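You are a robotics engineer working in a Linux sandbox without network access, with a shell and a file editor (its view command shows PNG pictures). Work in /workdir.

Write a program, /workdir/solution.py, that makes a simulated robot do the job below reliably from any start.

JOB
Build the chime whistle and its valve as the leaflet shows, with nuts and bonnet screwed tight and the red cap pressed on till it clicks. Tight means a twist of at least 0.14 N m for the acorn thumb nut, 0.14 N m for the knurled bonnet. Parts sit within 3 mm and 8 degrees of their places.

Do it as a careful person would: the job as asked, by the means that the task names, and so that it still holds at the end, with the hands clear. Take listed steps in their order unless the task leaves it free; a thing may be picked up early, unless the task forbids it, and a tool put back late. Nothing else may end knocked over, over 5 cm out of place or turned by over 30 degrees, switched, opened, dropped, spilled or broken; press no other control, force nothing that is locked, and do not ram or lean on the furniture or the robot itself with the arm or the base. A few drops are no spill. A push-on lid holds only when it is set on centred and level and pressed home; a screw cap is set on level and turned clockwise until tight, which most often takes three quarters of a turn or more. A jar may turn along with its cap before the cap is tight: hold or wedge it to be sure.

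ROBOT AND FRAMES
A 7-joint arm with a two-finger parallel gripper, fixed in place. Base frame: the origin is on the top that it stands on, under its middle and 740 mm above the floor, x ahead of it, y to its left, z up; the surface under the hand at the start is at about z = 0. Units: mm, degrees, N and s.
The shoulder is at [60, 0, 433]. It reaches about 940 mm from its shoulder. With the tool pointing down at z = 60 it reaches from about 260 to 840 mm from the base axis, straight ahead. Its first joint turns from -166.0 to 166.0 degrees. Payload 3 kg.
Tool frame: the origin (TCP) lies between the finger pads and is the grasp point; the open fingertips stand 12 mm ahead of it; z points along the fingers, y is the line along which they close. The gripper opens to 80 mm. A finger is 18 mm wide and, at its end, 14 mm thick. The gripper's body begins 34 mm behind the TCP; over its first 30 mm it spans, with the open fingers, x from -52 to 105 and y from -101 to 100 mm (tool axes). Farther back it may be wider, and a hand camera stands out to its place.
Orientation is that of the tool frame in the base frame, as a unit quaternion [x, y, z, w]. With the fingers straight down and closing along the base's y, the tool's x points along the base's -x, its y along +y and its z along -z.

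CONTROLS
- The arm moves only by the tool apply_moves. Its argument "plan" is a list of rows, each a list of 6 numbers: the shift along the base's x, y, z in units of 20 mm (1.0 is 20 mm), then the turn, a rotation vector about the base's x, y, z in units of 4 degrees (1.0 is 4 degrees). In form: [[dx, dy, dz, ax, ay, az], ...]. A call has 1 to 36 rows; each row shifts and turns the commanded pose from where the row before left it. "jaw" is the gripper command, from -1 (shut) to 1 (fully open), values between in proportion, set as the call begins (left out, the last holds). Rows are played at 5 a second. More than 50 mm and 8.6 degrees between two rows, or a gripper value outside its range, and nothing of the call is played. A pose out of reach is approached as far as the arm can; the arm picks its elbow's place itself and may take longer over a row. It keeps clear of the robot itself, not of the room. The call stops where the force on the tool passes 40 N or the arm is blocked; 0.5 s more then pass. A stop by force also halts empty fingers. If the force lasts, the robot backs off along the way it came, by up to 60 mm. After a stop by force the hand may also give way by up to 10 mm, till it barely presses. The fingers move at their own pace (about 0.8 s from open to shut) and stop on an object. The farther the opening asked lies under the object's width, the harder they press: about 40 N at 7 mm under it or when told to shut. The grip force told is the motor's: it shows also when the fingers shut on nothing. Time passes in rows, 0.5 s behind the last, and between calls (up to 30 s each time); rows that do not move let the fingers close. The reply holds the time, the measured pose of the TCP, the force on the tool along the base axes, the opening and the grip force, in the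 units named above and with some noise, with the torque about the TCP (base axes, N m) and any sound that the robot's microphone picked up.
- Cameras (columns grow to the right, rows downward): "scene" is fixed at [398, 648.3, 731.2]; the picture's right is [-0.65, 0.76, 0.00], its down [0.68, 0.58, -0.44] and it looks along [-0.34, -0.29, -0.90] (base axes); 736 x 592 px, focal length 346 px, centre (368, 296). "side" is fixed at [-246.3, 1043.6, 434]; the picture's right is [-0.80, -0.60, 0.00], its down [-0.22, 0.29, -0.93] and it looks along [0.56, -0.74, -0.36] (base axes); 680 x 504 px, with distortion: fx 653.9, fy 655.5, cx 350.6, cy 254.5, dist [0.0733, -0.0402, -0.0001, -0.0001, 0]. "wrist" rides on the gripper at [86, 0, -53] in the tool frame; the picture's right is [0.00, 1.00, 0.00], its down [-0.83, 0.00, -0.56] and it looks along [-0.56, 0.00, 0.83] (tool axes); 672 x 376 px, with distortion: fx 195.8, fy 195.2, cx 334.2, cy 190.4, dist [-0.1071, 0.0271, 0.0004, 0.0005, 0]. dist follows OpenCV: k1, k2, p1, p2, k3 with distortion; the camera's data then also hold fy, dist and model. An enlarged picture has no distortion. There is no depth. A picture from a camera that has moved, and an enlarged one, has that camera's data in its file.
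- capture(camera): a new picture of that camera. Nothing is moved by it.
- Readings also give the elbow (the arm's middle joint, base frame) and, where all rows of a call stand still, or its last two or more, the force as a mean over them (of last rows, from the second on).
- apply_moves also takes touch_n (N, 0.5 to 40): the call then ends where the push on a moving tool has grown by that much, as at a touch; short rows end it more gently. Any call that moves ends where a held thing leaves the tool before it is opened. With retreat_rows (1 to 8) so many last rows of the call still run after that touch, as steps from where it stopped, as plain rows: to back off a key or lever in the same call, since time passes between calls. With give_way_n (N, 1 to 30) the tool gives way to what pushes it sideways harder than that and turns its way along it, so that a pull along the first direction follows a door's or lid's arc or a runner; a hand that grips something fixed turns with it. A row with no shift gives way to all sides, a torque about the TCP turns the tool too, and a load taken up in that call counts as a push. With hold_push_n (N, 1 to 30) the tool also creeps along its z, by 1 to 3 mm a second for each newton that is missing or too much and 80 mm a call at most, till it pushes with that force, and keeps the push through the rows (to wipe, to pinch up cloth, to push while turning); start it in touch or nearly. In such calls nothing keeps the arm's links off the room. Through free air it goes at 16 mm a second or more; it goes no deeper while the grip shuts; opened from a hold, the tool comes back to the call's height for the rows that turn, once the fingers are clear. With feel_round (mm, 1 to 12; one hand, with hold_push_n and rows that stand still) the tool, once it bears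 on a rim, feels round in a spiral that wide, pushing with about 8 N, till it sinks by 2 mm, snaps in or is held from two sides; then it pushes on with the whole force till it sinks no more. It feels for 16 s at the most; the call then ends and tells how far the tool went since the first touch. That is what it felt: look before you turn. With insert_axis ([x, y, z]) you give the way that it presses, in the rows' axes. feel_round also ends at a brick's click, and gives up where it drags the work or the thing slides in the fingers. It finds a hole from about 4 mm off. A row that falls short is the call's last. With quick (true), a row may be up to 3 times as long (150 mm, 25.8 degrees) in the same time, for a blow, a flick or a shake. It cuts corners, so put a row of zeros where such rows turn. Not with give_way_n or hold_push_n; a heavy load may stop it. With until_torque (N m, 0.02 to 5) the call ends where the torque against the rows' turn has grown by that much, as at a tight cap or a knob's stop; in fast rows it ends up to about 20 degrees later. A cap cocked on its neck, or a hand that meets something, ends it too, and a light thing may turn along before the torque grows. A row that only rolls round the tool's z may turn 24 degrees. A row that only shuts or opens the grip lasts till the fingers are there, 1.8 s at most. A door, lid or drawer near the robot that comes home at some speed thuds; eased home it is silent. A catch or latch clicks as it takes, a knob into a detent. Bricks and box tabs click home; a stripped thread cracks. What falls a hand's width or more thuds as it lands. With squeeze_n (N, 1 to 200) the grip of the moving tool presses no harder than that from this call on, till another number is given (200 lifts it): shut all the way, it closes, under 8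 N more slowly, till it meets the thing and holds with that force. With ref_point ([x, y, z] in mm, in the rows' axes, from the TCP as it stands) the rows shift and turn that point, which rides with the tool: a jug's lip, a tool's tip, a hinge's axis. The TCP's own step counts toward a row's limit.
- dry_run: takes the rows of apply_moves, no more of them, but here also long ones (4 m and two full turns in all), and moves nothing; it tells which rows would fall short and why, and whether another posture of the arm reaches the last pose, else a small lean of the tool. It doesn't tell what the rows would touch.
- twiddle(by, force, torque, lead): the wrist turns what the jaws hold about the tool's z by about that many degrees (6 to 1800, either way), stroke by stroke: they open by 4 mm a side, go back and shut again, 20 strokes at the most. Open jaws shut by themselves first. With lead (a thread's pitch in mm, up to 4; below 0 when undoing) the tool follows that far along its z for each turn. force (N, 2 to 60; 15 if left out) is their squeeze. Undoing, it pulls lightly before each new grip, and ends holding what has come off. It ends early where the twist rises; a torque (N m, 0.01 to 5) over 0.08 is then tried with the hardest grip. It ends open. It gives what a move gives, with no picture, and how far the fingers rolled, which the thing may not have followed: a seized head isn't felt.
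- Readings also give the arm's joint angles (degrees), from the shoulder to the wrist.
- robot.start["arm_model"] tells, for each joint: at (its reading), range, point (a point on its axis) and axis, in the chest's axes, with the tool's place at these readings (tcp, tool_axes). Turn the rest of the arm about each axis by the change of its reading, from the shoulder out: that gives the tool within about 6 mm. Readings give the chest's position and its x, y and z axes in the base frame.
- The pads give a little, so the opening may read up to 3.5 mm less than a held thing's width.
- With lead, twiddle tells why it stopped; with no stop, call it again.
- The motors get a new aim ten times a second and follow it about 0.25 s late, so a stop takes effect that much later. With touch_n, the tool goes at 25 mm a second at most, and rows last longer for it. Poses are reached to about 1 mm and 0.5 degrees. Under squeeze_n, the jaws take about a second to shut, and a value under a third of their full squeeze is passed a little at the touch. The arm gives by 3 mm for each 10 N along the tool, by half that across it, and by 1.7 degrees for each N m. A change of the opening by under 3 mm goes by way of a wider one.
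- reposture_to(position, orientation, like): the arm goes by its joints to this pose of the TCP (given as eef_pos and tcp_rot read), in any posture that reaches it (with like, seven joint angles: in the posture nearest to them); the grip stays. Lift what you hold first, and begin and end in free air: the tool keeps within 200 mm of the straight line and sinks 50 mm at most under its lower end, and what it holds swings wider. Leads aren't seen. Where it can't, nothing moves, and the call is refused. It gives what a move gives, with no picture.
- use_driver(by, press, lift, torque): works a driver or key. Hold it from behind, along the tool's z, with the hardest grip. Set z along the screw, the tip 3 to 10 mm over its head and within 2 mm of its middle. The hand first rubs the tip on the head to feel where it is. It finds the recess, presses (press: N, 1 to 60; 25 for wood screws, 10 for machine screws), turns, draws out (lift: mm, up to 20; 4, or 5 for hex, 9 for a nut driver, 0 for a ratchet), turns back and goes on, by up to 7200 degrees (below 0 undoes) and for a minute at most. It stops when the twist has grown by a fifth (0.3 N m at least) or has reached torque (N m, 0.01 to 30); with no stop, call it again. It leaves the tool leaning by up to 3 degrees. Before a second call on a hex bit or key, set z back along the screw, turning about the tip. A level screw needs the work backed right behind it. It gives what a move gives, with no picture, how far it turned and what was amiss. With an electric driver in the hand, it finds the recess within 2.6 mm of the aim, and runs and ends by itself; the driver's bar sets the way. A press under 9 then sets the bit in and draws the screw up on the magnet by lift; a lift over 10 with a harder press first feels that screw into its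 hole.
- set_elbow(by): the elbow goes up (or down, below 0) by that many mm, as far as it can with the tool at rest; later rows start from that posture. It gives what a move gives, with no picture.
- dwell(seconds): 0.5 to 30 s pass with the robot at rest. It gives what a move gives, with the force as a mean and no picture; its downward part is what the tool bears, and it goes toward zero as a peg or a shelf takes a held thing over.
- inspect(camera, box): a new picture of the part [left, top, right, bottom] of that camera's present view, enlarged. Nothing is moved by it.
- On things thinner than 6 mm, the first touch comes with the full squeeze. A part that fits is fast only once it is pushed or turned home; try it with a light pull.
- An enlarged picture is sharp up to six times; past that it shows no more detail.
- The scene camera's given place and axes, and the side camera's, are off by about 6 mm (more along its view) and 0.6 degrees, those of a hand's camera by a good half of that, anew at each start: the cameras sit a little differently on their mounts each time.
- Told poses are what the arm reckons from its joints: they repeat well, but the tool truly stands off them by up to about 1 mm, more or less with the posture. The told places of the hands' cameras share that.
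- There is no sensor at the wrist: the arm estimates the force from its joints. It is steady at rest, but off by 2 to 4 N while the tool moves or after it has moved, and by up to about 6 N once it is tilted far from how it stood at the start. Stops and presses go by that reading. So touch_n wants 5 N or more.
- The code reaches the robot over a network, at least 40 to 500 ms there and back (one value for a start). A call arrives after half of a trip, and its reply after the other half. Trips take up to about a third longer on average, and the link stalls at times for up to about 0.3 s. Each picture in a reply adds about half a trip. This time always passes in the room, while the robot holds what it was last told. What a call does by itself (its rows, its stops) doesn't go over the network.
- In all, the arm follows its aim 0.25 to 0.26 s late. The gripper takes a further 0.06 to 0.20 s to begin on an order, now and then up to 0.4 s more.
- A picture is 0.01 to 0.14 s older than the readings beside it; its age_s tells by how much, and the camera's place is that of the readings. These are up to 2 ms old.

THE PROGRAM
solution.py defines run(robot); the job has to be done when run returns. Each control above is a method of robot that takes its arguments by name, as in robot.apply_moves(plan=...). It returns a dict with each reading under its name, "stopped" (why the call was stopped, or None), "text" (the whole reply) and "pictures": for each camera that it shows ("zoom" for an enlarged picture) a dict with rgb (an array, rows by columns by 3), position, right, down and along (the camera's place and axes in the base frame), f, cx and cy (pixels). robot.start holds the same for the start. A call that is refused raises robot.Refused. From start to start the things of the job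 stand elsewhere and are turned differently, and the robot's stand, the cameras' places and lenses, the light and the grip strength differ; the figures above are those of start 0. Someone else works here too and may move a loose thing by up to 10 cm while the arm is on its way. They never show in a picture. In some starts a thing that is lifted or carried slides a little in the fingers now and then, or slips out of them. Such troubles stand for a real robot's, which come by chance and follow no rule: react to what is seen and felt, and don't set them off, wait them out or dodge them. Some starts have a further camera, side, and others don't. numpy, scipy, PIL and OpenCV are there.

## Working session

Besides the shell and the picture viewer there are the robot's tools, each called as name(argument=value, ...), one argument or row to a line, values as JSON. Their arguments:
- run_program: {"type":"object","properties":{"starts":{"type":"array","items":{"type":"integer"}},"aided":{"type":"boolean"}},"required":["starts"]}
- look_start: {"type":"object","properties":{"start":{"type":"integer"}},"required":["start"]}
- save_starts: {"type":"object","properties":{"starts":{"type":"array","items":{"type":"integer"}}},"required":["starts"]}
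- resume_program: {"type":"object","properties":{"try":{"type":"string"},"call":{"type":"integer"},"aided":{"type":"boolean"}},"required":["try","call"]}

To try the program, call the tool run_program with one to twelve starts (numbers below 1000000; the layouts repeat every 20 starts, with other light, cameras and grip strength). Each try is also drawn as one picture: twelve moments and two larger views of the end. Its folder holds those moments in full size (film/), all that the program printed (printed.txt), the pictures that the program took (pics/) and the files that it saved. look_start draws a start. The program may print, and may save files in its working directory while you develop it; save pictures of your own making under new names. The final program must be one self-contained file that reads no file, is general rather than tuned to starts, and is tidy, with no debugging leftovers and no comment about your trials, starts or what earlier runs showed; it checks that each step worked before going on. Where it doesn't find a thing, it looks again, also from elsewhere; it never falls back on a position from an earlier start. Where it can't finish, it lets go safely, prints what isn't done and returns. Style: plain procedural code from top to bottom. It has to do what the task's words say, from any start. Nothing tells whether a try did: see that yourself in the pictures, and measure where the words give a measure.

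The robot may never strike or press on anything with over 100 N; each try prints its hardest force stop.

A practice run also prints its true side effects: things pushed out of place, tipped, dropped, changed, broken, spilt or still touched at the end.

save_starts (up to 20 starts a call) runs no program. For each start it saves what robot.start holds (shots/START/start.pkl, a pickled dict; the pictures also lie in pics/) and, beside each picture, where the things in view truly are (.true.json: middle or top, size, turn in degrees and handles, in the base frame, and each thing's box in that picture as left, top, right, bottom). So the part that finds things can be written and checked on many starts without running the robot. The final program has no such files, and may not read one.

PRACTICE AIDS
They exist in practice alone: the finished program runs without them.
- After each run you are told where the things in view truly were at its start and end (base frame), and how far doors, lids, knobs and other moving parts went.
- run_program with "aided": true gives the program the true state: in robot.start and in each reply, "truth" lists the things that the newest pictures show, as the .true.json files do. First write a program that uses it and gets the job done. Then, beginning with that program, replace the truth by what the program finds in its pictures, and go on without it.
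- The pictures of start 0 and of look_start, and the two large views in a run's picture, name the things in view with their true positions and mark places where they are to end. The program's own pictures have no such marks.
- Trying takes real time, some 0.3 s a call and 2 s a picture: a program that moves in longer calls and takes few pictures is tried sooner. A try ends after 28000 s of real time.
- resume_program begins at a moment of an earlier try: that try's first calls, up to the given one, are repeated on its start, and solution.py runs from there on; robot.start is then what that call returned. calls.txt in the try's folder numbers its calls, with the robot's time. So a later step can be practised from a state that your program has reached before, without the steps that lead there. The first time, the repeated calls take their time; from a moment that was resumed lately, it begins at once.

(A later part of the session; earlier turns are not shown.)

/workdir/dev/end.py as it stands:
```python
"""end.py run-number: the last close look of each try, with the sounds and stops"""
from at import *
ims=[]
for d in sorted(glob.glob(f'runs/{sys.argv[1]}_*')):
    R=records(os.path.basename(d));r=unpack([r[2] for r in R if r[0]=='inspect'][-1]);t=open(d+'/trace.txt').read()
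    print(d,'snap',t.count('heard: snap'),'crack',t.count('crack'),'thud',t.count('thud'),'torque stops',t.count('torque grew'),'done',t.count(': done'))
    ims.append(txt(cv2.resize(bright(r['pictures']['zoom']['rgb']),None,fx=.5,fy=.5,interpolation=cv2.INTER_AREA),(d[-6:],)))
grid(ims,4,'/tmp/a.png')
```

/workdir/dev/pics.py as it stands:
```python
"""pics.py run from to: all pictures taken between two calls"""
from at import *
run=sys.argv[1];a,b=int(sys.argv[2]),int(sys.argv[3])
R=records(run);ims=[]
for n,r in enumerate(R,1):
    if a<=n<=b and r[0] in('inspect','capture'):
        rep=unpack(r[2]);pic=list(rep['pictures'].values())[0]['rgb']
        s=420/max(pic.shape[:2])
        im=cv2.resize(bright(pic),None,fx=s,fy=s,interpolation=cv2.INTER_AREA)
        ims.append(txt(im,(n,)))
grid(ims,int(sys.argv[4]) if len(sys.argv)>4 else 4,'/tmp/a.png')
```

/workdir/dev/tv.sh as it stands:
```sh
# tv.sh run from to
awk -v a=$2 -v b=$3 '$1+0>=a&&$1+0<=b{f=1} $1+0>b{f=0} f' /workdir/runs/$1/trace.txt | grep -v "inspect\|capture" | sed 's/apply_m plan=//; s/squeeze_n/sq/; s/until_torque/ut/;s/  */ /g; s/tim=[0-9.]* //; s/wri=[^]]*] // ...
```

run_program(
  starts=[246,228,233,236,237,238,239,221],
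  aided=true,
)

```text
start 246: the program ran to its end; ended at 1483 s after 742 calls; force stops 0; side effects: none; picture: runs/028_start246/film.png
truly, at the start (base frame, mm): whistle manifold middle [370.0, 204.0, 70.0], turned -82.0 degrees; small steam chamber middle [219.0, 230.0, 11.0], turned 95.0 degrees; small whistle spindle middle [214.0, 410.0, 39.0], turned 12.0 degrees; small whistle bell middle [301.0, 595.0, 33.0], turned -78.0 degrees; middle steam chamber middle [146.0, 349.0, 11.0], turned 116.0 degrees; middle whistle spindle middle [530.0, 441.0, 35.0], turned -175.0 degrees; middle whistle bell middle [386.0, 382.0, 39.0], turned 138.0 degrees; large steam chamber middle [225.0, 612.0, 21.0], turned -35.0 degrees; large whistle spindle middle [318.0, 661.0, 42.0], turned -165.0 degrees; large whistle bell middle [517.0, 481.0, 19.0], turned -113.0 degrees; valve spring middle [153.0, 102.0, 15.0], turned 64.0 degrees; valve plunger middle [203.0, -249.0, 22.0], turned 106.0 degrees; acorn thumb nut middle [388.0, -239.0, 13.0], turned 0.0 degrees; acorn thumb nut middle [279.0, 36.0, 13.0], turned 54.0 degrees; acorn thumb nut middle [371.0, -132.0, 23.0], turned 159.0 degrees; knurled bonnet middle [447.0, -111.0, 27.0], turned 174.0 degrees
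truly, at the end (base frame, mm): whistle manifold middle [369.0, 205.0, 70.0], turned -83.0 degrees; small steam chamber middle [357.0, 296.0, 42.0], turned 99.0 degrees; small whistle spindle middle [357.0, 296.0, 72.0], turned -12.0 degrees; small whistle bell middle [357.0, 296.0, 83.0], turned -100.0 degrees; middle steam chamber middle [364.0, 240.0, 42.0], turned 90.0 degrees; middle whistle spindle middle [365.0, 241.0, 79.0], turned 128.0 degrees; middle whistle bell middle [364.0, 241.0, 90.0], turned 134.0 degrees; large steam chamber middle [372.0, 179.0, 42.0], turned -94.0 degrees; large whistle spindle middle [372.0, 179.0, 86.0], turned 157.0 degrees; large whistle bell middle [372.0, 179.0, 97.0], turned -104.0 degrees; valve spring middle [381.0, 113.0, 59.0], turned 19.0 degrees; valve plunger middle [381.0, 114.0, 88.0], turned 152.0 degrees; acorn thumb nut middle [372.0, 179.0, 145.0], turned 56.0 degrees; acorn thumb nut middle [357.0, 296.0, 118.0], turned 166.0 degrees; acorn thumb nut middle [364.0, 240.0, 131.0], turned -165.0 degrees; knurled bonnet middle [381.0, 113.0, 73.0], turned -138.0 degrees
[263 460s] large bell: the large bell slipped out of the fingers
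[561 1115s] spring: the spring is not in sight
[709 1438s] red cap: the cap slipped out of the fingers
[741 1483s] end, real 2270 cpu 172

start 228: the program ran to its end; ended at 1160 s after 684 calls; force stops 1, the hardest at 40 N; side effects: none; picture: runs/028_start228/film.png
truly, at the start (base frame, mm): whistle manifold middle [283.0, 354.0, 70.0], turned 17.0 degrees; small steam chamber middle [140.0, 558.0, 11.0], turned 109.0 degrees; small whistle spindle middle [198.0, 515.0, 29.0], turned 79.0 degrees; small whistle bell middle [238.0, 507.0, 23.0], turned 177.0 degrees; middle steam chamber middle [151.0, 751.0, 11.0], turned -41.0 degrees; middle whistle spindle middle [276.0, 693.0, 45.0], turned 74.0 degrees; middle whistle bell middle [112.0, 628.0, 29.0], turned -51.0 degrees; large steam chamber middle [500.0, 652.0, 11.0], turned -63.0 degrees; large whistle spindle middle [421.0, 774.0, 52.0], turned -156.0 degrees; large whistle bell middle [414.0, 516.0, 36.0], turned 54.0 degrees; valve spring middle [491.0, 107.0, 6.0], turned 110.0 degrees; valve plunger middle [300.0, 229.0, 22.0], turned -59.0 degrees; acorn thumb nut middle [403.0, -12.0, 13.0], turned -132.0 degrees; acorn thumb nut middle [225.0, 73.0, 23.0], turned -11.0 degrees; acorn thumb nut middle [285.0, 140.0, 23.0], turned -75.0 degrees; knurled bonnet middle [347.0, -35.0, 13.0], turned 13.0 degrees
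truly, at the end (base frame, mm): whistle manifold middle [283.0, 354.0, 70.0], turned 16.0 degrees; small steam chamber middle [195.0, 328.0, 42.0], turned 84.0 degrees; small whistle spindle middle [195.0, 329.0, 72.0], turned 61.0 degrees; small whistle bell middle [195.0, 329.0, 83.0], turned 160.0 degrees; middle steam chamber middle [248.0, 344.0, 42.0], turned -68.0 degrees; middle whistle spindle middle [249.0, 344.0, 79.0], turned 53.0 degrees; middle whistle bell middle [249.0, 344.0, 90.0], turned -83.0 degrees; large steam chamber middle [308.0, 361.0, 42.0], turned 162.0 degrees; large whistle spindle middle [308.0, 361.0, 86.0], turned 13.0 degrees; large whistle bell middle [308.0, 361.0, 97.0], turned 52.0 degrees; valve spring middle [371.0, 378.0, 59.0], turned 48.0 degrees; valve plunger middle [372.0, 379.0, 88.0], turned -63.0 degrees; acorn thumb nut middle [308.0, 361.0, 145.0], turned -78.0 degrees; acorn thumb nut middle [248.0, 344.0, 131.0], turned 98.0 degrees; acorn thumb nut middle [195.0, 329.0, 118.0], turned -15.0 degrees; knurled bonnet middle [372.0, 379.0, 73.0], turned -4.0 degrees
[124 180s] large chamber: the large chamber does not go on
[684 1160s] end, real 1926 cpu 112

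start 233: the program ran to its end; ended at 1483 s after 794 calls; force stops 0; side effects: cw nut large is still touched; picture: runs/028_start233/film.png
truly, at the start (base frame, mm): whistle manifold middle [263.0, -400.0, 70.0], turned -19.0 degrees; small steam chamber middle [158.0, -162.0, 21.0], turned 168.0 degrees; small whistle spindle middle [421.0, -52.0, 39.0], turned 94.0 degrees; small whistle bell middle [125.0, -234.0, 23.0], turned 169.0 degrees; middle steam chamber middle [361.0, -88.0, 21.0], turned 119.0 degrees; middle whistle spindle middle [299.0, 47.0, 35.0], turned -141.0 degrees; middle whistle bell middle [380.0, -254.0, 29.0], turned 177.0 degrees; large steam chamber middle [240.0, 57.0, 11.0], turned -88.0 degrees; large whistle spindle middle [387.0, 28.0, 42.0], turned -6.0 degrees; large whistle bell middle [242.0, -16.0, 46.0], turned -20.0 degrees; valve spring middle [362.0, -601.0, 25.0], turned 25.0 degrees; valve plunger middle [148.0, -530.0, 22.0], turned -20.0 degrees; acorn thumb nut middle [450.0, -755.0, 23.0], turned -144.0 degrees; acorn thumb nut middle [187.0, -715.0, 23.0], turned 87.0 degrees; acorn thumb nut middle [478.0, -667.0, 8.0], turned 82.0 degrees; knurled bonnet middle [483.0, -724.0, 13.0], turned 96.0 degrees
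truly, at the end (base frame, mm): whistle manifold middle [263.0, -400.0, 70.0], turned -19.0 degrees; small steam chamber middle [176.0, -369.0, 42.0], turned 81.0 degrees; small whistle spindle middle [176.0, -369.0, 72.0], turned 34.0 degrees; small whistle bell middle [176.0, -369.0, 83.0], turned -118.0 degrees; middle steam chamber middle [229.0, -388.0, 43.0], turned 67.0 degrees; middle whistle spindle middle [229.0, -388.0, 79.0], turned 34.0 degrees; middle whistle bell middle [229.0, -387.0, 90.0], turned 160.0 degrees; large steam chamber middle [287.0, -408.0, 43.0], turned -9.0 degrees; large whistle spindle middle [287.0, -408.0, 86.0], turned -178.0 degrees; large whistle bell middle [287.0, -408.0, 97.0], turned 119.0 degrees; valve spring middle [362.0, -601.0, 25.0], turned 25.0 degrees; valve plunger middle [148.0, -530.0, 22.0], turned -20.0 degrees; acorn thumb nut middle [450.0, -755.0, 23.0], turned -144.0 degrees; acorn thumb nut middle [176.0, -369.0, 118.0], turned 93.0 degrees; acorn thumb nut middle [272.0, -236.0, 407.0], turned 178.0 degrees; knurled bonnet middle [483.0, -724.0, 13.0], turned 96.0 degrees
[183 338s] large spindle: the large spindle slipped out of the fingers
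[288 532s] small bell: the small bell slipped out of the fingers
[503 929s] nut on the middle bell: the seat of the nut could not be measured
[542 1009s] nut on the middle bell: the seat of the nut could not be measured
[582 1085s] nut on the middle bell: the seat of the nut could not be measured
[621 1161s] nut on the middle bell: the seat of the nut could not be measured
[660 1235s] nut on the middle bell: the seat of the nut could not be measured
[701 1314s] nut on the middle bell: the seat of the nut could not be measured
[739 1390s] nut on the middle bell: the seat of the nut could not be measured
[781 1472s] nut on the middle bell: the seat of the nut could not be measured
[781 1472s] Stopping: dev: too many tries. Not done: nut on the middle bell, nut on the large bell, spring, plunger, bonnet, red cap.
[783 1477s] While standing clear: no free way there
[785 1480s] While standing clear: no free way there
[787 1483s] While standing clear: no free way there
[787 1483s] end, real 2102 cpu 208

start 236: the program ran to its end; ended at 1377 s after 658 calls; force stops 2, the hardest at 40 N; side effects: none; picture: runs/028_start236/film.png
truly, at the start (base frame, mm): whistle manifold middle [423.0, 34.0, 70.0], turned -59.0 degrees; small steam chamber middle [840.0, 132.0, 11.0], turned 137.0 degrees; small whistle spindle middle [716.0, 279.0, 39.0], turned 78.0 degrees; small whistle bell middle [585.0, 393.0, 23.0], turned 133.0 degrees; middle steam chamber middle [600.0, 36.0, 13.0], turned -52.0 degrees; middle whistle spindle middle [646.0, 360.0, 45.0], turned -153.0 degrees; middle whistle bell middle [435.0, 226.0, 29.0], turned -15.0 degrees; large steam chamber middle [722.0, 106.0, 21.0], turned 130.0 degrees; large whistle spindle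 middle [478.0, 340.0, 12.0], turned -123.0 degrees; large whistle bell middle [689.0, 212.0, 46.0], turned -175.0 degrees; valve spring middle [322.0, -151.0, 25.0], turned -81.0 degrees; valve plunger middle [251.0, -230.0, 32.0], turned -13.0 degrees; acorn thumb nut middle [171.0, -342.0, 8.0], turned 95.0 degrees; acorn thumb nut middle [240.0, 18.0, 13.0], turned -137.0 degrees; acorn thumb nut middle [386.0, -203.0, 23.0], turned -144.0 degrees; knurled bonnet middle [168.0, -184.0, 27.0], turned 130.0 degrees
truly, at the end (base frame, mm): whistle manifold middle [421.0, 34.0, 70.0], turned -60.0 degrees; small steam chamber middle [375.0, 113.0, 42.0], turned 6.0 degrees; small whistle spindle middle [374.0, 113.0, 72.0], turned 126.0 degrees; small whistle bell middle [374.0, 113.0, 83.0], turned 61.0 degrees; middle steam chamber middle [402.0, 65.0, 42.0], turned -65.0 degrees; middle whistle spindle middle [403.0, 65.0, 79.0], turned -178.0 degrees; middle whistle bell middle [403.0, 65.0, 90.0], turned -37.0 degrees; large steam chamber middle [434.0, 11.0, 42.0], turned 112.0 degrees; large whistle spindle middle [434.0, 12.0, 86.0], turned -150.0 degrees; large whistle bell middle [434.0, 11.0, 97.0], turned 161.0 degrees; valve spring middle [468.0, -45.0, 59.0], turned -87.0 degrees; valve plunger middle [467.0, -45.0, 88.0], turned 32.0 degrees; acorn thumb nut middle [434.0, 11.0, 145.0], turned 152.0 degrees; acorn thumb nut middle [375.0, 113.0, 118.0], turned 84.0 degrees; acorn thumb nut middle [403.0, 65.0, 131.0], turned -97.0 degrees; knurled bonnet middle [468.0, -46.0, 73.0], turned -173.0 degrees
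[99 191s] large chamber: the large chamber slipped out of the fingers
solution.py:961: RuntimeWarning: invalid value encountered in scalar divide
  return seen / mask.sum(), filled / (seen + 10), (rim * colour).sum() / (rim.sum() + 1)
[185 341s] large spindle: the large spindle cannot be put on as it is held
[658 1377s] end, real 2156 cpu 124

start 237: the program ran to its end; ended at 1501 s after 855 calls; force stops 0; side effects: none; picture: runs/028_start237/film.png
truly, at the start (base frame, mm): whistle manifold middle [190.0, 379.0, 70.0], turned 5.0 degrees; small steam chamber middle [376.0, 538.0, 11.0], turned -63.0 degrees; small whistle spindle middle [147.0, 724.0, 29.0], turned -112.0 degrees; small whistle bell middle [253.0, 502.0, 23.0], turned 4.0 degrees; middle steam chamber middle [280.0, 688.0, 21.0], turned -139.0 degrees; middle whistle spindle middle [493.0, 692.0, 35.0], turned -152.0 degrees; middle whistle bell middle [397.0, 719.0, 39.0], turned 75.0 degrees; large steam chamber middle [195.0, 497.0, 11.0], turned -105.0 degrees; large whistle spindle middle [344.0, 607.0, 52.0], turned -102.0 degrees; large whistle bell middle [394.0, 399.0, 36.0], turned 53.0 degrees; valve spring middle [405.0, 456.0, 15.0], turned -121.0 degrees; valve plunger middle [237.0, 58.0, 32.0], turned -104.0 degrees; acorn thumb nut middle [499.0, 124.0, 8.0], turned -64.0 degrees; acorn thumb nut middle [524.0, 98.0, 13.0], turned 61.0 degrees; acorn thumb nut middle [334.0, -26.0, 13.0], turned -178.0 degrees; knurled bonnet middle [411.0, 182.0, 27.0], turned -170.0 degrees
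truly, at the end (base frame, mm): whistle manifold middle [189.0, 379.0, 70.0], turned 5.0 degrees; small steam chamber middle [98.0, 371.0, 42.0], turned -63.0 degrees; small whistle spindle middle [98.0, 371.0, 72.0], turned -115.0 degrees; small whistle bell middle [98.0, 371.0, 83.0], turned 9.0 degrees; middle steam chamber middle [154.0, 376.0, 42.0], turned -153.0 degrees; middle whistle spindle middle [154.0, 376.0, 79.0], turned 130.0 degrees; middle whistle bell middle [154.0, 376.0, 90.0], turned 69.0 degrees; large steam chamber middle [215.0, 381.0, 43.0], turned -120.0 degrees; large whistle spindle middle [216.0, 381.0, 86.0], turned -107.0 degrees; large whistle bell middle [216.0, 381.0, 97.0], turned 63.0 degrees; valve spring middle [405.0, 456.0, 15.0], turned -121.0 degrees; valve plunger middle [237.0, 58.0, 32.0], turned -104.0 degrees; acorn thumb nut middle [217.0, 371.0, 143.0], turned 91.0 degrees; acorn thumb nut middle [98.0, 371.0, 118.0], turned 117.0 degrees; acorn thumb nut middle [154.0, 376.0, 131.0], turned -30.0 degrees; knurled bonnet middle [411.0, 182.0, 27.0], turned -170.0 degrees
[323 501s] nut on the middle bell: the nut has shifted in the fingers
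[324 502s] nut on the middle bell: the nut slipped out of the fingers
[427 706s] nut on the large bell: the nut slipped out of the fingers
[480 805s] nut on the large bell: the nut is not on its seat
[552 931s] nut on the large bell: the nut is not in sight
[609 1038s] nut on the large bell: the nut is not in sight
[681 1174s] nut on the large bell: the nut is not where it was
[737 1282s] nut on the large bell: the nut is not in sight
[794 1385s] nut on the large bell: the nut is not in sight
[852 1497s] nut on the large bell: the nut is not in sight
[852 1497s] Stopping: dev: too many tries. Not done: nut on the large bell, spring, plunger, bonnet, red cap.
[855 1501s] end, real 2038 cpu 244

start 238: the program ran to its end; ended at 1259 s after 709 calls; force stops 0; side effects: none; picture: runs/028_start238/film.png
truly, at the start (base frame, mm): whistle manifold middle [516.0, 49.0, 70.0], turned -135.0 degrees; small steam chamber middle [848.0, 202.0, 21.0], turned 67.0 degrees; small whistle spindle middle [789.0, 332.0, 39.0], turned 2.0 degrees; small whistle bell middle [861.0, 162.0, 23.0], turned -101.0 degrees; middle steam chamber middle [401.0, 180.0, 11.0], turned -137.0 degrees; middle whistle spindle middle [587.0, 415.0, 10.0], turned -149.0 degrees; middle whistle bell middle [492.0, 321.0, 29.0], turned 87.0 degrees; large steam chamber middle [623.0, 177.0, 13.0], turned -65.0 degrees; large whistle spindle middle [483.0, 131.0, 42.0], turned -15.0 degrees; large whistle bell middle [658.0, 281.0, 46.0], turned -118.0 degrees; valve spring middle [616.0, 29.0, 15.0], turned 132.0 degrees; valve plunger middle [266.0, -159.0, 32.0], turned -138.0 degrees; acorn thumb nut middle [254.0, -220.0, 23.0], turned -4.0 degrees; acorn thumb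 nut middle [324.0, -152.0, 23.0], turned -19.0 degrees; acorn thumb nut middle [440.0, -260.0, 8.0], turned -130.0 degrees; knurled bonnet middle [332.0, 132.0, 17.0], turned 5.0 degrees
truly, at the end (base frame, mm): whistle manifold middle [516.0, 49.0, 70.0], turned -136.0 degrees; small steam chamber middle [582.0, 113.0, 42.0], turned -73.0 degrees; small whistle spindle middle [582.0, 113.0, 72.0], turned -14.0 degrees; small whistle bell middle [581.0, 113.0, 83.0], turned -135.0 degrees; middle steam chamber middle [541.0, 74.0, 42.0], turned -156.0 degrees; middle whistle spindle middle [542.0, 74.0, 79.0], turned -91.0 degrees; middle whistle bell middle [541.0, 74.0, 90.0], turned 58.0 degrees; large steam chamber middle [498.0, 31.0, 42.0], turned -161.0 degrees; large whistle spindle middle [498.0, 31.0, 86.0], turned -21.0 degrees; large whistle bell middle [498.0, 31.0, 97.0], turned -135.0 degrees; valve spring middle [451.0, -16.0, 59.0], turned 122.0 degrees; valve plunger middle [450.0, -15.0, 88.0], turned 74.0 degrees; acorn thumb nut middle [542.0, 74.0, 131.0], turned 34.0 degrees; acorn thumb nut middle [582.0, 113.0, 118.0], turned -1.0 degrees; acorn thumb nut middle [497.0, 31.0, 145.0], turned -113.0 degrees; knurled bonnet middle [450.0, -15.0, 73.0], turned -11.0 degrees
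solution.py:961: RuntimeWarning: invalid value encountered in scalar divide
  return seen / mask.sum(), filled / (seen + 10), (rim * colour).sum() / (rim.sum() + 1)
[164 275s] middle spindle: the middle spindle slipped out of the fingers
[471 797s] nut on the large bell: the nut slipped out of the fingers
[709 1258s] end, real 2035 cpu 139

start 239: the program ran to its end; ended at 1532 s after 855 calls; force stops 0; side effects: none; picture: runs/028_start239/film.png
truly, at the start (base frame, mm): whistle manifold middle [237.0, 364.0, 70.0], turned -180.0 degrees; small steam chamber middle [107.0, 500.0, 11.0], turned 40.0 degrees; small whistle spindle middle [396.0, 671.0, 39.0], turned -90.0 degrees; small whistle bell middle [242.0, 642.0, 33.0], turned 99.0 degrees; middle steam chamber middle [123.0, 642.0, 11.0], turned -66.0 degrees; middle whistle spindle middle [474.0, 655.0, 45.0], turned 130.0 degrees; middle whistle bell middle [314.0, 788.0, 29.0], turned -19.0 degrees; large steam chamber middle [191.0, 503.0, 11.0], turned 113.0 degrees; large whistle spindle middle [214.0, 823.0, 42.0], turned 110.0 degrees; large whistle bell middle [182.0, 277.0, 36.0], turned 142.0 degrees; valve spring middle [387.0, -13.0, 25.0], turned 102.0 degrees; valve plunger middle [310.0, -2.0, 32.0], turned 82.0 degrees; acorn thumb nut middle [344.0, -107.0, 13.0], turned 155.0 degrees; acorn thumb nut middle [258.0, -52.0, 23.0], turned -109.0 degrees; acorn thumb nut middle [369.0, 178.0, 23.0], turned -104.0 degrees; knurled bonnet middle [253.0, 49.0, 27.0], turned -63.0 degrees
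truly, at the end (base frame, mm): whistle manifold middle [236.0, 364.0, 70.0], turned 180.0 degrees; small steam chamber middle [328.0, 363.0, 42.0], turned 48.0 degrees; small whistle spindle middle [328.0, 363.0, 72.0], turned -101.0 degrees; small whistle bell middle [328.0, 363.0, 83.0], turned 108.0 degrees; middle steam chamber middle [271.0, 364.0, 42.0], turned -96.0 degrees; middle whistle spindle middle [271.0, 364.0, 79.0], turned 112.0 degrees; middle whistle bell middle [271.0, 364.0, 90.0], turned 142.0 degrees; large steam chamber middle [210.0, 364.0, 42.0], turned 106.0 degrees; large whistle spindle middle [210.0, 364.0, 86.0], turned -82.0 degrees; large whistle bell middle [210.0, 364.0, 97.0], turned 159.0 degrees; valve spring middle [144.0, 364.0, 59.0], turned 129.0 degrees; valve plunger middle [144.0, 364.0, 88.0], turned -73.0 degrees; acorn thumb nut middle [210.0, 364.0, 145.0], turned -135.0 degrees; acorn thumb nut middle [272.0, 364.0, 131.0], turned 161.0 degrees; acorn thumb nut middle [328.0, 363.0, 118.0], turned -105.0 degrees; knurled bonnet middle [144.0, 364.0, 73.0], turned 145.0 degrees
[654 1162s] red cap: the cap could not be approached
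[671 1192s] red cap: the cap could not be approached
[688 1222s] red cap: the cap could not be approached
[707 1261s] red cap: the cap could not be approached
[726 1302s] red cap: the cap could not be approached
[744 1344s] red cap: the cap could not be approached
[761 1380s] red cap: the cap could not be approached
[854 1532s] end, real 2340 cpu 223

start 221: the program ran to its end; ended at 1316 s after 676 calls; force stops 0; side effects: none; picture: runs/028_start221/film.png
truly, at the start (base frame, mm): whistle manifold middle [384.0, -93.0, 70.0], turned -134.0 degrees; small steam chamber middle [366.0, 6.0, 11.0], turned -121.0 degrees; small whistle spindle middle [390.0, -218.0, 29.0], turned 51.0 degrees; small whistle bell middle [665.0, 223.0, 23.0], turned 111.0 degrees; middle steam chamber middle [648.0, 280.0, 11.0], turned -55.0 degrees; middle whistle spindle middle [569.0, 282.0, 45.0], turned 75.0 degrees; middle whistle bell middle [500.0, 224.0, 39.0], turned 76.0 degrees; large steam chamber middle [572.0, 109.0, 21.0], turned -42.0 degrees; large whistle spindle middle [430.0, 202.0, 52.0], turned -8.0 degrees; large whistle bell middle [308.0, 55.0, 36.0], turned -158.0 degrees; valve spring middle [182.0, -13.0, 15.0], turned -84.0 degrees; valve plunger middle [204.0, -203.0, 32.0], turned -124.0 degrees; acorn thumb nut middle [152.0, -196.0, 23.0], turned 134.0 degrees; acorn thumb nut middle [451.0, -134.0, 13.0], turned -63.0 degrees; acorn thumb nut middle [263.0, -338.0, 23.0], turned -147.0 degrees; knurled bonnet middle [92.0, -455.0, 17.0], turned 42.0 degrees
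truly, at the end (base frame, mm): whistle manifold middle [383.0, -93.0, 70.0], turned -135.0 degrees; small steam chamber middle [448.0, -27.0, 42.0], turned -127.0 degrees; small whistle spindle middle [448.0, -27.0, 72.0], turned 95.0 degrees; small whistle bell middle [448.0, -28.0, 83.0], turned 62.0 degrees; middle steam chamber middle [408.0, -67.0, 42.0], turned -115.0 degrees; middle whistle spindle middle [409.0, -67.0, 79.0], turned 40.0 degrees; middle whistle bell middle [409.0, -67.0, 90.0], turned 58.0 degrees; large steam chamber middle [365.0, -111.0, 42.0], turned 174.0 degrees; large whistle spindle middle [365.0, -111.0, 86.0], turned -59.0 degrees; large whistle bell middle [365.0, -111.0, 97.0], turned 169.0 degrees; valve spring middle [319.0, -158.0, 59.0], turned -164.0 degrees; valve plunger middle [319.0, -158.0, 88.0], turned -150.0 degrees; acorn thumb nut middle [448.0, -27.0, 118.0], turned 58.0 degrees; acorn thumb nut middle [409.0, -67.0, 131.0], turned -82.0 degrees; acorn thumb nut middle [365.0, -111.0, 145.0], turned -127.0 degrees; knurled bonnet middle [319.0, -158.0, 73.0], turned 48.0 degrees
[126 236s] large chamber: the large chamber slipped out of the fingers
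[230 394s] small bell: the small bell slipped out of the fingers
[670 1316s] end, real 2117 cpu 136
```

```bash
cd /workdir; dev/py dev/end.py 028; cp /tmp/a.png /tmp/b.png; W=170 sh dev/tv.sh 028_start237 412 500 | grep -v TEXT; dev/py dev/pics.py 028_start237 416 490 5
```

```text
runs/028_start221 snap 1 crack 0 thud 0 torque stops 8 done 16
runs/028_start228 snap 1 crack 0 thud 0 torque stops 8 done 16
runs/028_start233 snap 0 crack 0 thud 1 torque stops 2 done 10
runs/028_start236 snap 1 crack 0 thud 1 torque stops 8 done 16
runs/028_start237 snap 0 crack 0 thud 1 torque stops 4 done 11
runs/028_start238 snap 1 crack 0 thud 0 torque stops 8 done 16
runs/028_start239 snap 1 crack 0 thud 0 torque stops 8 done 16
runs/028_start246 snap 1 crack 0 thud 0 torque stops 8 done 16
412 2x[ 0. 0. 20. 0. 0. 0.] -> eef=[519.4 -25.0 152.8] for=[0.4 -1.5 0.3] ope=29.8 joi=[-7.4 19.9 2.4 150.0 -7.7 -1.1 -177.3]
413 4x[ 0. 0. 30. 0. 0. 0.] -> eef=[519.2 -24.7 183.0] for=[1.8 -1.1 -1.0] ope=29.8 joi=[-10.5 14.1 5.7 151.3 -7.2 3.4 -177.7]
414 1x[0. 0. 0. 0. 0. 0.] jaw=1.0 -> eef=[519.2 -24.7 182.8] for=[2.0 -1.0 -0.9] ope=79.7 joi=[-10.5 14.2 5.7 151.3 -7.2 3.4 -177.7]
415 repostu -> eef=[481.7 -83.7 286.0] for=[1.0 -0.5 -0.3] ope=79.7 joi=[-9.3 -6.7 -3.6 152.0 17.3 32.2 -84.0]
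418 repostu -> eef=[505.2 -25.0 123.8] for=[-1.1 -0.2 1.2] ope=79.7 joi=[-4.0 25.5 0.8 135.6 -2.3 33.5 -182.2]
419 4x[ 16.8 -0.9 -41.7 0. 0. 0. ] jaw=-0.09 -> eef=[522.2 -25.0 82.1] for=[0.9 0.6 1.7] ope=36.7 joi=[-4.2 33.6 1.0 130.2 -2.9 30.8 -181.6]
421 3x[ -0.4 0.5 -49.3 -0. -2. -0.1] -> eef=[521.6 -24.9 33.1] for=[-1.3 -1.3 -0.7] ope=36.7 joi=[-3.1 41.1 0.0 128.4 -2.8 22.9 -181.4]
422 6x[ 0. 0. -16. 0. 0. 0.] touch_n=10 -> eef=[521.6 -24.6 16.8] for=[-1.2 -1.0 1.4] ope=36.7 joi=[-3.2 43.8 0.1 127.0 -3.2 21.5 -181.1]
423 1x[0. 0. 0. 0. 0. 0.] jaw=-1.0 -> eef=[521.6 -24.6 16.8] for=[-0.5 -0.6 1.7] ope=19.0 joi=[-3.2 43.8 0.1 127.0 -3.2 21.5 -181.1]
425 3x[ 0. 0. 65. 0. 0. 0.] -> eef=[521.4 -25.2 82.0] for=[0.7 0.2 -0.9] ope=19.0 joi=[-3.4 33.1 0.3 131.9 -2.6 27.4 -181.6]
426 4x[ -0.3 -0.3 114.9 0. 0. 0. ] -> eef=[520.8 -24.8 197.0] for=[0.2 -1.3 -1.1] ope=19.0 joi=[-4.9 15.4 2.0 135.9 -2.4 41.1 -181.9]
427 repostu -> eef=[457.2 168.5 371.6] for=[0.3 -2.0 0.6] ope=0.0 joi=[23.3 -14.8 -1.2 144.0 3.1 52.2 -121.6]
## nut on the large bell: the nut slipped out of the fingers
428 1x[0. 0. 0. 0. 0. 0.] jaw=1.0 -> eef=[457.9 167.9 371.2] for=[0.3 -0.1 -0.5] ope=79.9 joi=[23.2 -14.7 -1.2 144.0 3.1 52.2 -121.7]
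429 repostu -> eef=[509.4 139.8 286.0] for=[0.2 -0.5 0.4] ope=79.9 joi=[22.2 4.0 -6.0 135.5 5.8 49.7 -159.5]
432 repostu -> eef=[537.5 40.8 294.8] for=[-0.8 -1.8 0.1] ope=79.9 joi=[15.8 -0.5 -11.0 142.8 0.1 34.5 -180.0]
435 repostu -> eef=[514.7 26.3 123.6] for=[-0.5 -1.2 0.3] ope=79.9 joi=[-12.7 25.8 13.3 137.8 2.6 26.1 -144.0]
436 4x[ 16.8 1. -41.7 0. 0. 0. ] jaw=-0.09 -> eef=[530.8 27.8 81.8] for=[-1.3 -0.9 -0.4] ope=36.7 joi=[-11.3 34.1 11.7 132.5 0.6 23.0 -143.0]
438 4x[-45.5 -2.3 111.7 0. 0. 0. ] -> eef=[485.6 24.9 193.9] for=[0.7 -0.6 1.1] ope=36.7 joi=[-16.9 11.1 18.1 145.4 6.7 32.9 -146.3]
439 repostu -> eef=[489.6 25.9 159.2] for=[-0.9 -0.6 0.3] ope=36.7 joi=[20.2 16.1 -14.6 148.8 1.0 17.0 -44.5]
440 repostu -> eef=[524.1 32.3 193.9] for=[0.3 -0.8 0.4] ope=36.7 joi=[60.9 21.4 -50.3 152.2 0.5 1.1 52.9]
441 6x[ -0. -0. -110.9 0. 0. 0. ] jaw=-0.09 -> eef=[524.0 32.4 83.4] for=[1.3 -3.0 0.8] ope=36.7 joi=[39.1 39.6 -26.7 145.3 2.8 -13.0 55.5]
443 4x[ 0.1 -0.1 111. 0. 0. 0. ] -> eef=[524.1 32.9 194.1] for=[-0.4 -1.9 0.2] ope=36.7 joi=[61.4 21.4 -50.1 152.2 3.2 1.1 50.6]
444 repostu -> eef=[489.1 28.2 159.1] for=[0.2 -0.8 -0.5] ope=36.7 joi=[19.9 16.0 -14.1 148.7 3.3 17.4 -47.8]
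445 repostu -> eef=[484.2 26.2 193.4] for=[0.2 -1.1 0.1] ope=36.7 joi=[-12.7 11.1 14.1 144.9 8.1 34.3 -149.8]
446 6x[ 44.6 2.8 -110.7 0. 0. 0. ] jaw=-0.09 -> eef=[528.1 29.3 82.2] for=[-1.2 -1.1 1.1] ope=36.7 joi=[-12.1 34.1 12.5 132.4 -0.4 24.2 -144.7]
448 4x[ -2.3 1.3 -1.6 -6.3 -10.5 9.7] jaw=-0.09 -> eef=[526.4 30.6 80.9] for=[0.3 -0.6 3.1] ope=36.7 joi=[-1.9 32.7 3.5 138.3 -10.8 9.6 -141.8]
450 3x[ -0.5 0.2 -49. 0. 0. 0. ] -> eef=[525.4 31.2 31.9] for=[-0.1 -0.2 0.1] ope=36.7 joi=[-0.3 41.3 1.7 134.5 -12.2 4.8 -140.3]
451 6x[ 0. 0. -16. 0. 0. 0.] touch_n=10 -> eef=[525.6 31.3 16.4] for=[1.7 -1.1 0.3] ope=36.7 joi=[0.2 44.0 1.2 133.0 -12.5 3.5 -140.0]
452 1x[0. 0. 0. 0. 0. 0.] jaw=-1.0 -> eef=[525.5 31.2 16.5] for=[0.4 -0.5 0.5] ope=19.0 joi=[0.1 44.0 1.2 133.2 -12.6 2.7 -140.0]
454 3x[ 0. 0. 65. 0. 0. 0.] -> eef=[525.4 30.4 81.3] for=[1.2 -1.0 -0.4] ope=19.0 joi=[-0.9 32.5 2.9 138.9 -8.6 8.7 -143.5]
455 6x[ -0. -0.3 185.2 0. 0. 0. ] -> eef=[524.8 29.9 266.5] for=[0.9 -1.2 -0.4] ope=19.0 joi=[-7.4 2.3 11.0 143.8 -0.7 34.1 -149.4]
456 repostu -> eef=[416.2 255.9 266.3] for=[-0.7 0.4 0.1] ope=19.0 joi=[9.4 -2.0 26.6 148.9 1.0 32.7 -146.5]
457 repostu -> eef=[215.4 382.2 266.2] for=[1.5 -0.9 0.4] ope=19.0 joi=[65.6 -5.6 2.3 153.8 1.0 31.5 -143.2]
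458 5x[ 0. 0. -88. 0. 0. 0.] -> eef=[215.8 382.0 178.4] for=[2.0 -3.0 -0.8] ope=19.0 joi=[64.7 10.0 2.8 153.6 -0.7 16.1 -142.0]
460 3x[0. 0. 0. 0. 0. 0.] -> eef=[215.7 382.0 178.5] for=[2.0 -2.3 -0.9] ope=19.0 joi=[64.7 10.0 2.8 153.6 -0.7 16.1 -142.0]
462 repostu -> eef=[211.3 382.3 177.8] for=[0.9 -1.0 0.0] ope=19.0 joi=[69.4 9.9 -0.8 153.9 1.1 15.8 -112.7]
463 3x[0. 0. 0. 0. 0. 0.] -> eef=[211.3 382.3 177.8] for=[0.7 -1.6 -0.1] ope=19.0 joi=[69.4 9.9 -0.8 153.9 1.1 15.8 -112.8]
465 3x[0. 0. 0. 0. 0. 0.] -> eef=[211.3 382.3 177.8] for=[0.3 -1.4 0.1] ope=19.0 joi=[69.4 9.9 -0.8 153.9 1.1 15.8 -112.8]
468 1x[-1.3 -0. 0. -0. -0.8 -0. ] -> eef=[209.6 381.7 177.5] for=[-0.7 1.0 0.7] ope=19.0 joi=[70.6 9.9 -1.9 154.3 -1.4 15.2 -110.3]
469 4x[ 0. 0. -19.1 0. 0. 0. ] -> eef=[209.8 382.0 158.5] for=[-0.8 -0.9 1.1] ope=19.0 joi=[70.3 13.6 -1.6 153.6 -1.4 12.1 -110.2]
470 3x[ 0. 0. -8.5 0. 0. 0. ] touch_n=12 -> eef=[209.8 381.9 156.1] for=[-0.6 -3.1 0.3] ope=19.0 joi=[70.1 14.1 -1.5 153.5 -1.5 11.8 -110.1]
471 1x[-0.2 -0.2 -1.2 0. 0. 0.2] -> eef=[209.8 381.9 156.1] for=[-1.4 -4.2 3.1] ope=19.0 joi=[70.1 14.1 -1.5 153.5 -1.6 11.7 -110.1]
472 25x[ 10.7 -2.1 0. 0. 0. -200. ] -> eef=[222.0 379.8 155.7] for=[3.6 -0.6 4.0] ope=19.0 joi=[109.7 19.2 -35.3 149.9 40.9 18.7 56.5]
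473 1x[0. 0. 0. 0. 0. 0.] jaw=-0.3 -> eef=[222.0 379.3 155.6] for=[1.2 -1.6 0.8] ope=27.8 joi=[109.7 19.2 -35.3 150.0 40.8 18.7 56.6]
474 2x[ 0. 0. 20. 0. 0. 0.] -> eef=[220.7 379.9 175.4] for=[-1.2 -1.7 1.7] ope=27.8 joi=[114.1 15.2 -41.0 151.4 33.5 20.4 61.8]
475 3x[ 0. 0. 21.1 0. 0. 0. ] -> eef=[220.8 380.2 196.0] for=[1.0 -0.7 0.7] ope=27.8 joi=[118.8 10.7 -47.5 152.7 24.4 22.2 68.4]
477 repostu -> eef=[217.7 386.7 280.9] for=[-0.7 -1.1 1.2] ope=27.8 joi=[67.0 -9.6 0.9 159.1 0.6 20.4 -0.7]
479 repostu -> eef=[213.9 377.4 280.9] for=[-0.8 -0.8 0.9] ope=27.8 joi=[72.9 -4.5 -5.2 146.9 -0.4 47.6 -179.7]
## nut on the large bell: the nut is not on its seat
481 1x[0. 0. 0. 0. 0. 0.] jaw=1.0 -> eef=[213.9 377.5 280.9] for=[-0.9 -0.5 0.1] ope=79.9 joi=[72.9 -4.5 -5.2 146.9 -0.4 47.6 -179.7]
482 repostu -> eef=[243.5 386.3 331.2] for=[-1.5 -1.1 -0.1] ope=79.9 joi=[60.5 -9.2 1.5 144.1 10.4 51.4 -132.7]
485 repostu -> eef=[213.0 386.2 280.1] for=[0.5 -0.6 1.7] ope=79.9 joi=[63.6 -8.5 3.9 155.5 18.8 29.3 -76.3]
487 repostu -> eef=[220.4 379.7 280.4] for=[-0.4 -2.2 -0.4] ope=79.9 joi=[63.4 -7.6 5.8 152.9 -15.6 35.7 104.0]
490 repostu -> eef=[221.1 382.7 275.5] for=[1.0 -1.9 1.5] ope=79.9 joi=[64.5 -7.8 3.7 155.6 -17.0 28.4 75.2]
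492 repostu -> eef=[219.9 384.9 275.1] for=[0.7 -0.1 0.9] ope=79.9 joi=[67.6 -8.4 -0.3 158.2 -13.3 21.9 41.4]
494 5x[-55.8 -47.4 10.8 -0. 0. -0.6] -> eef=[164.4 336.7 285.7] for=[1.2 -0.5 0.2] ope=79.9 joi=[70.3 -21.6 3.5 168.9 -11.0 24.9 45.9]
497 repostu -> eef=[258.8 335.0 285.4] for=[0.2 -0.2 1.1] ope=79.9 joi=[60.7 -13.1 -3.2 158.9 17.0 32.1 -85.0]
499 repostu -> eef=[220.7 433.6 285.7] for=[-0.3 -1.3 0.8] ope=79.9 joi=[68.0 2.9 0.5 137.0 5.4 49.5 -159.6]
```

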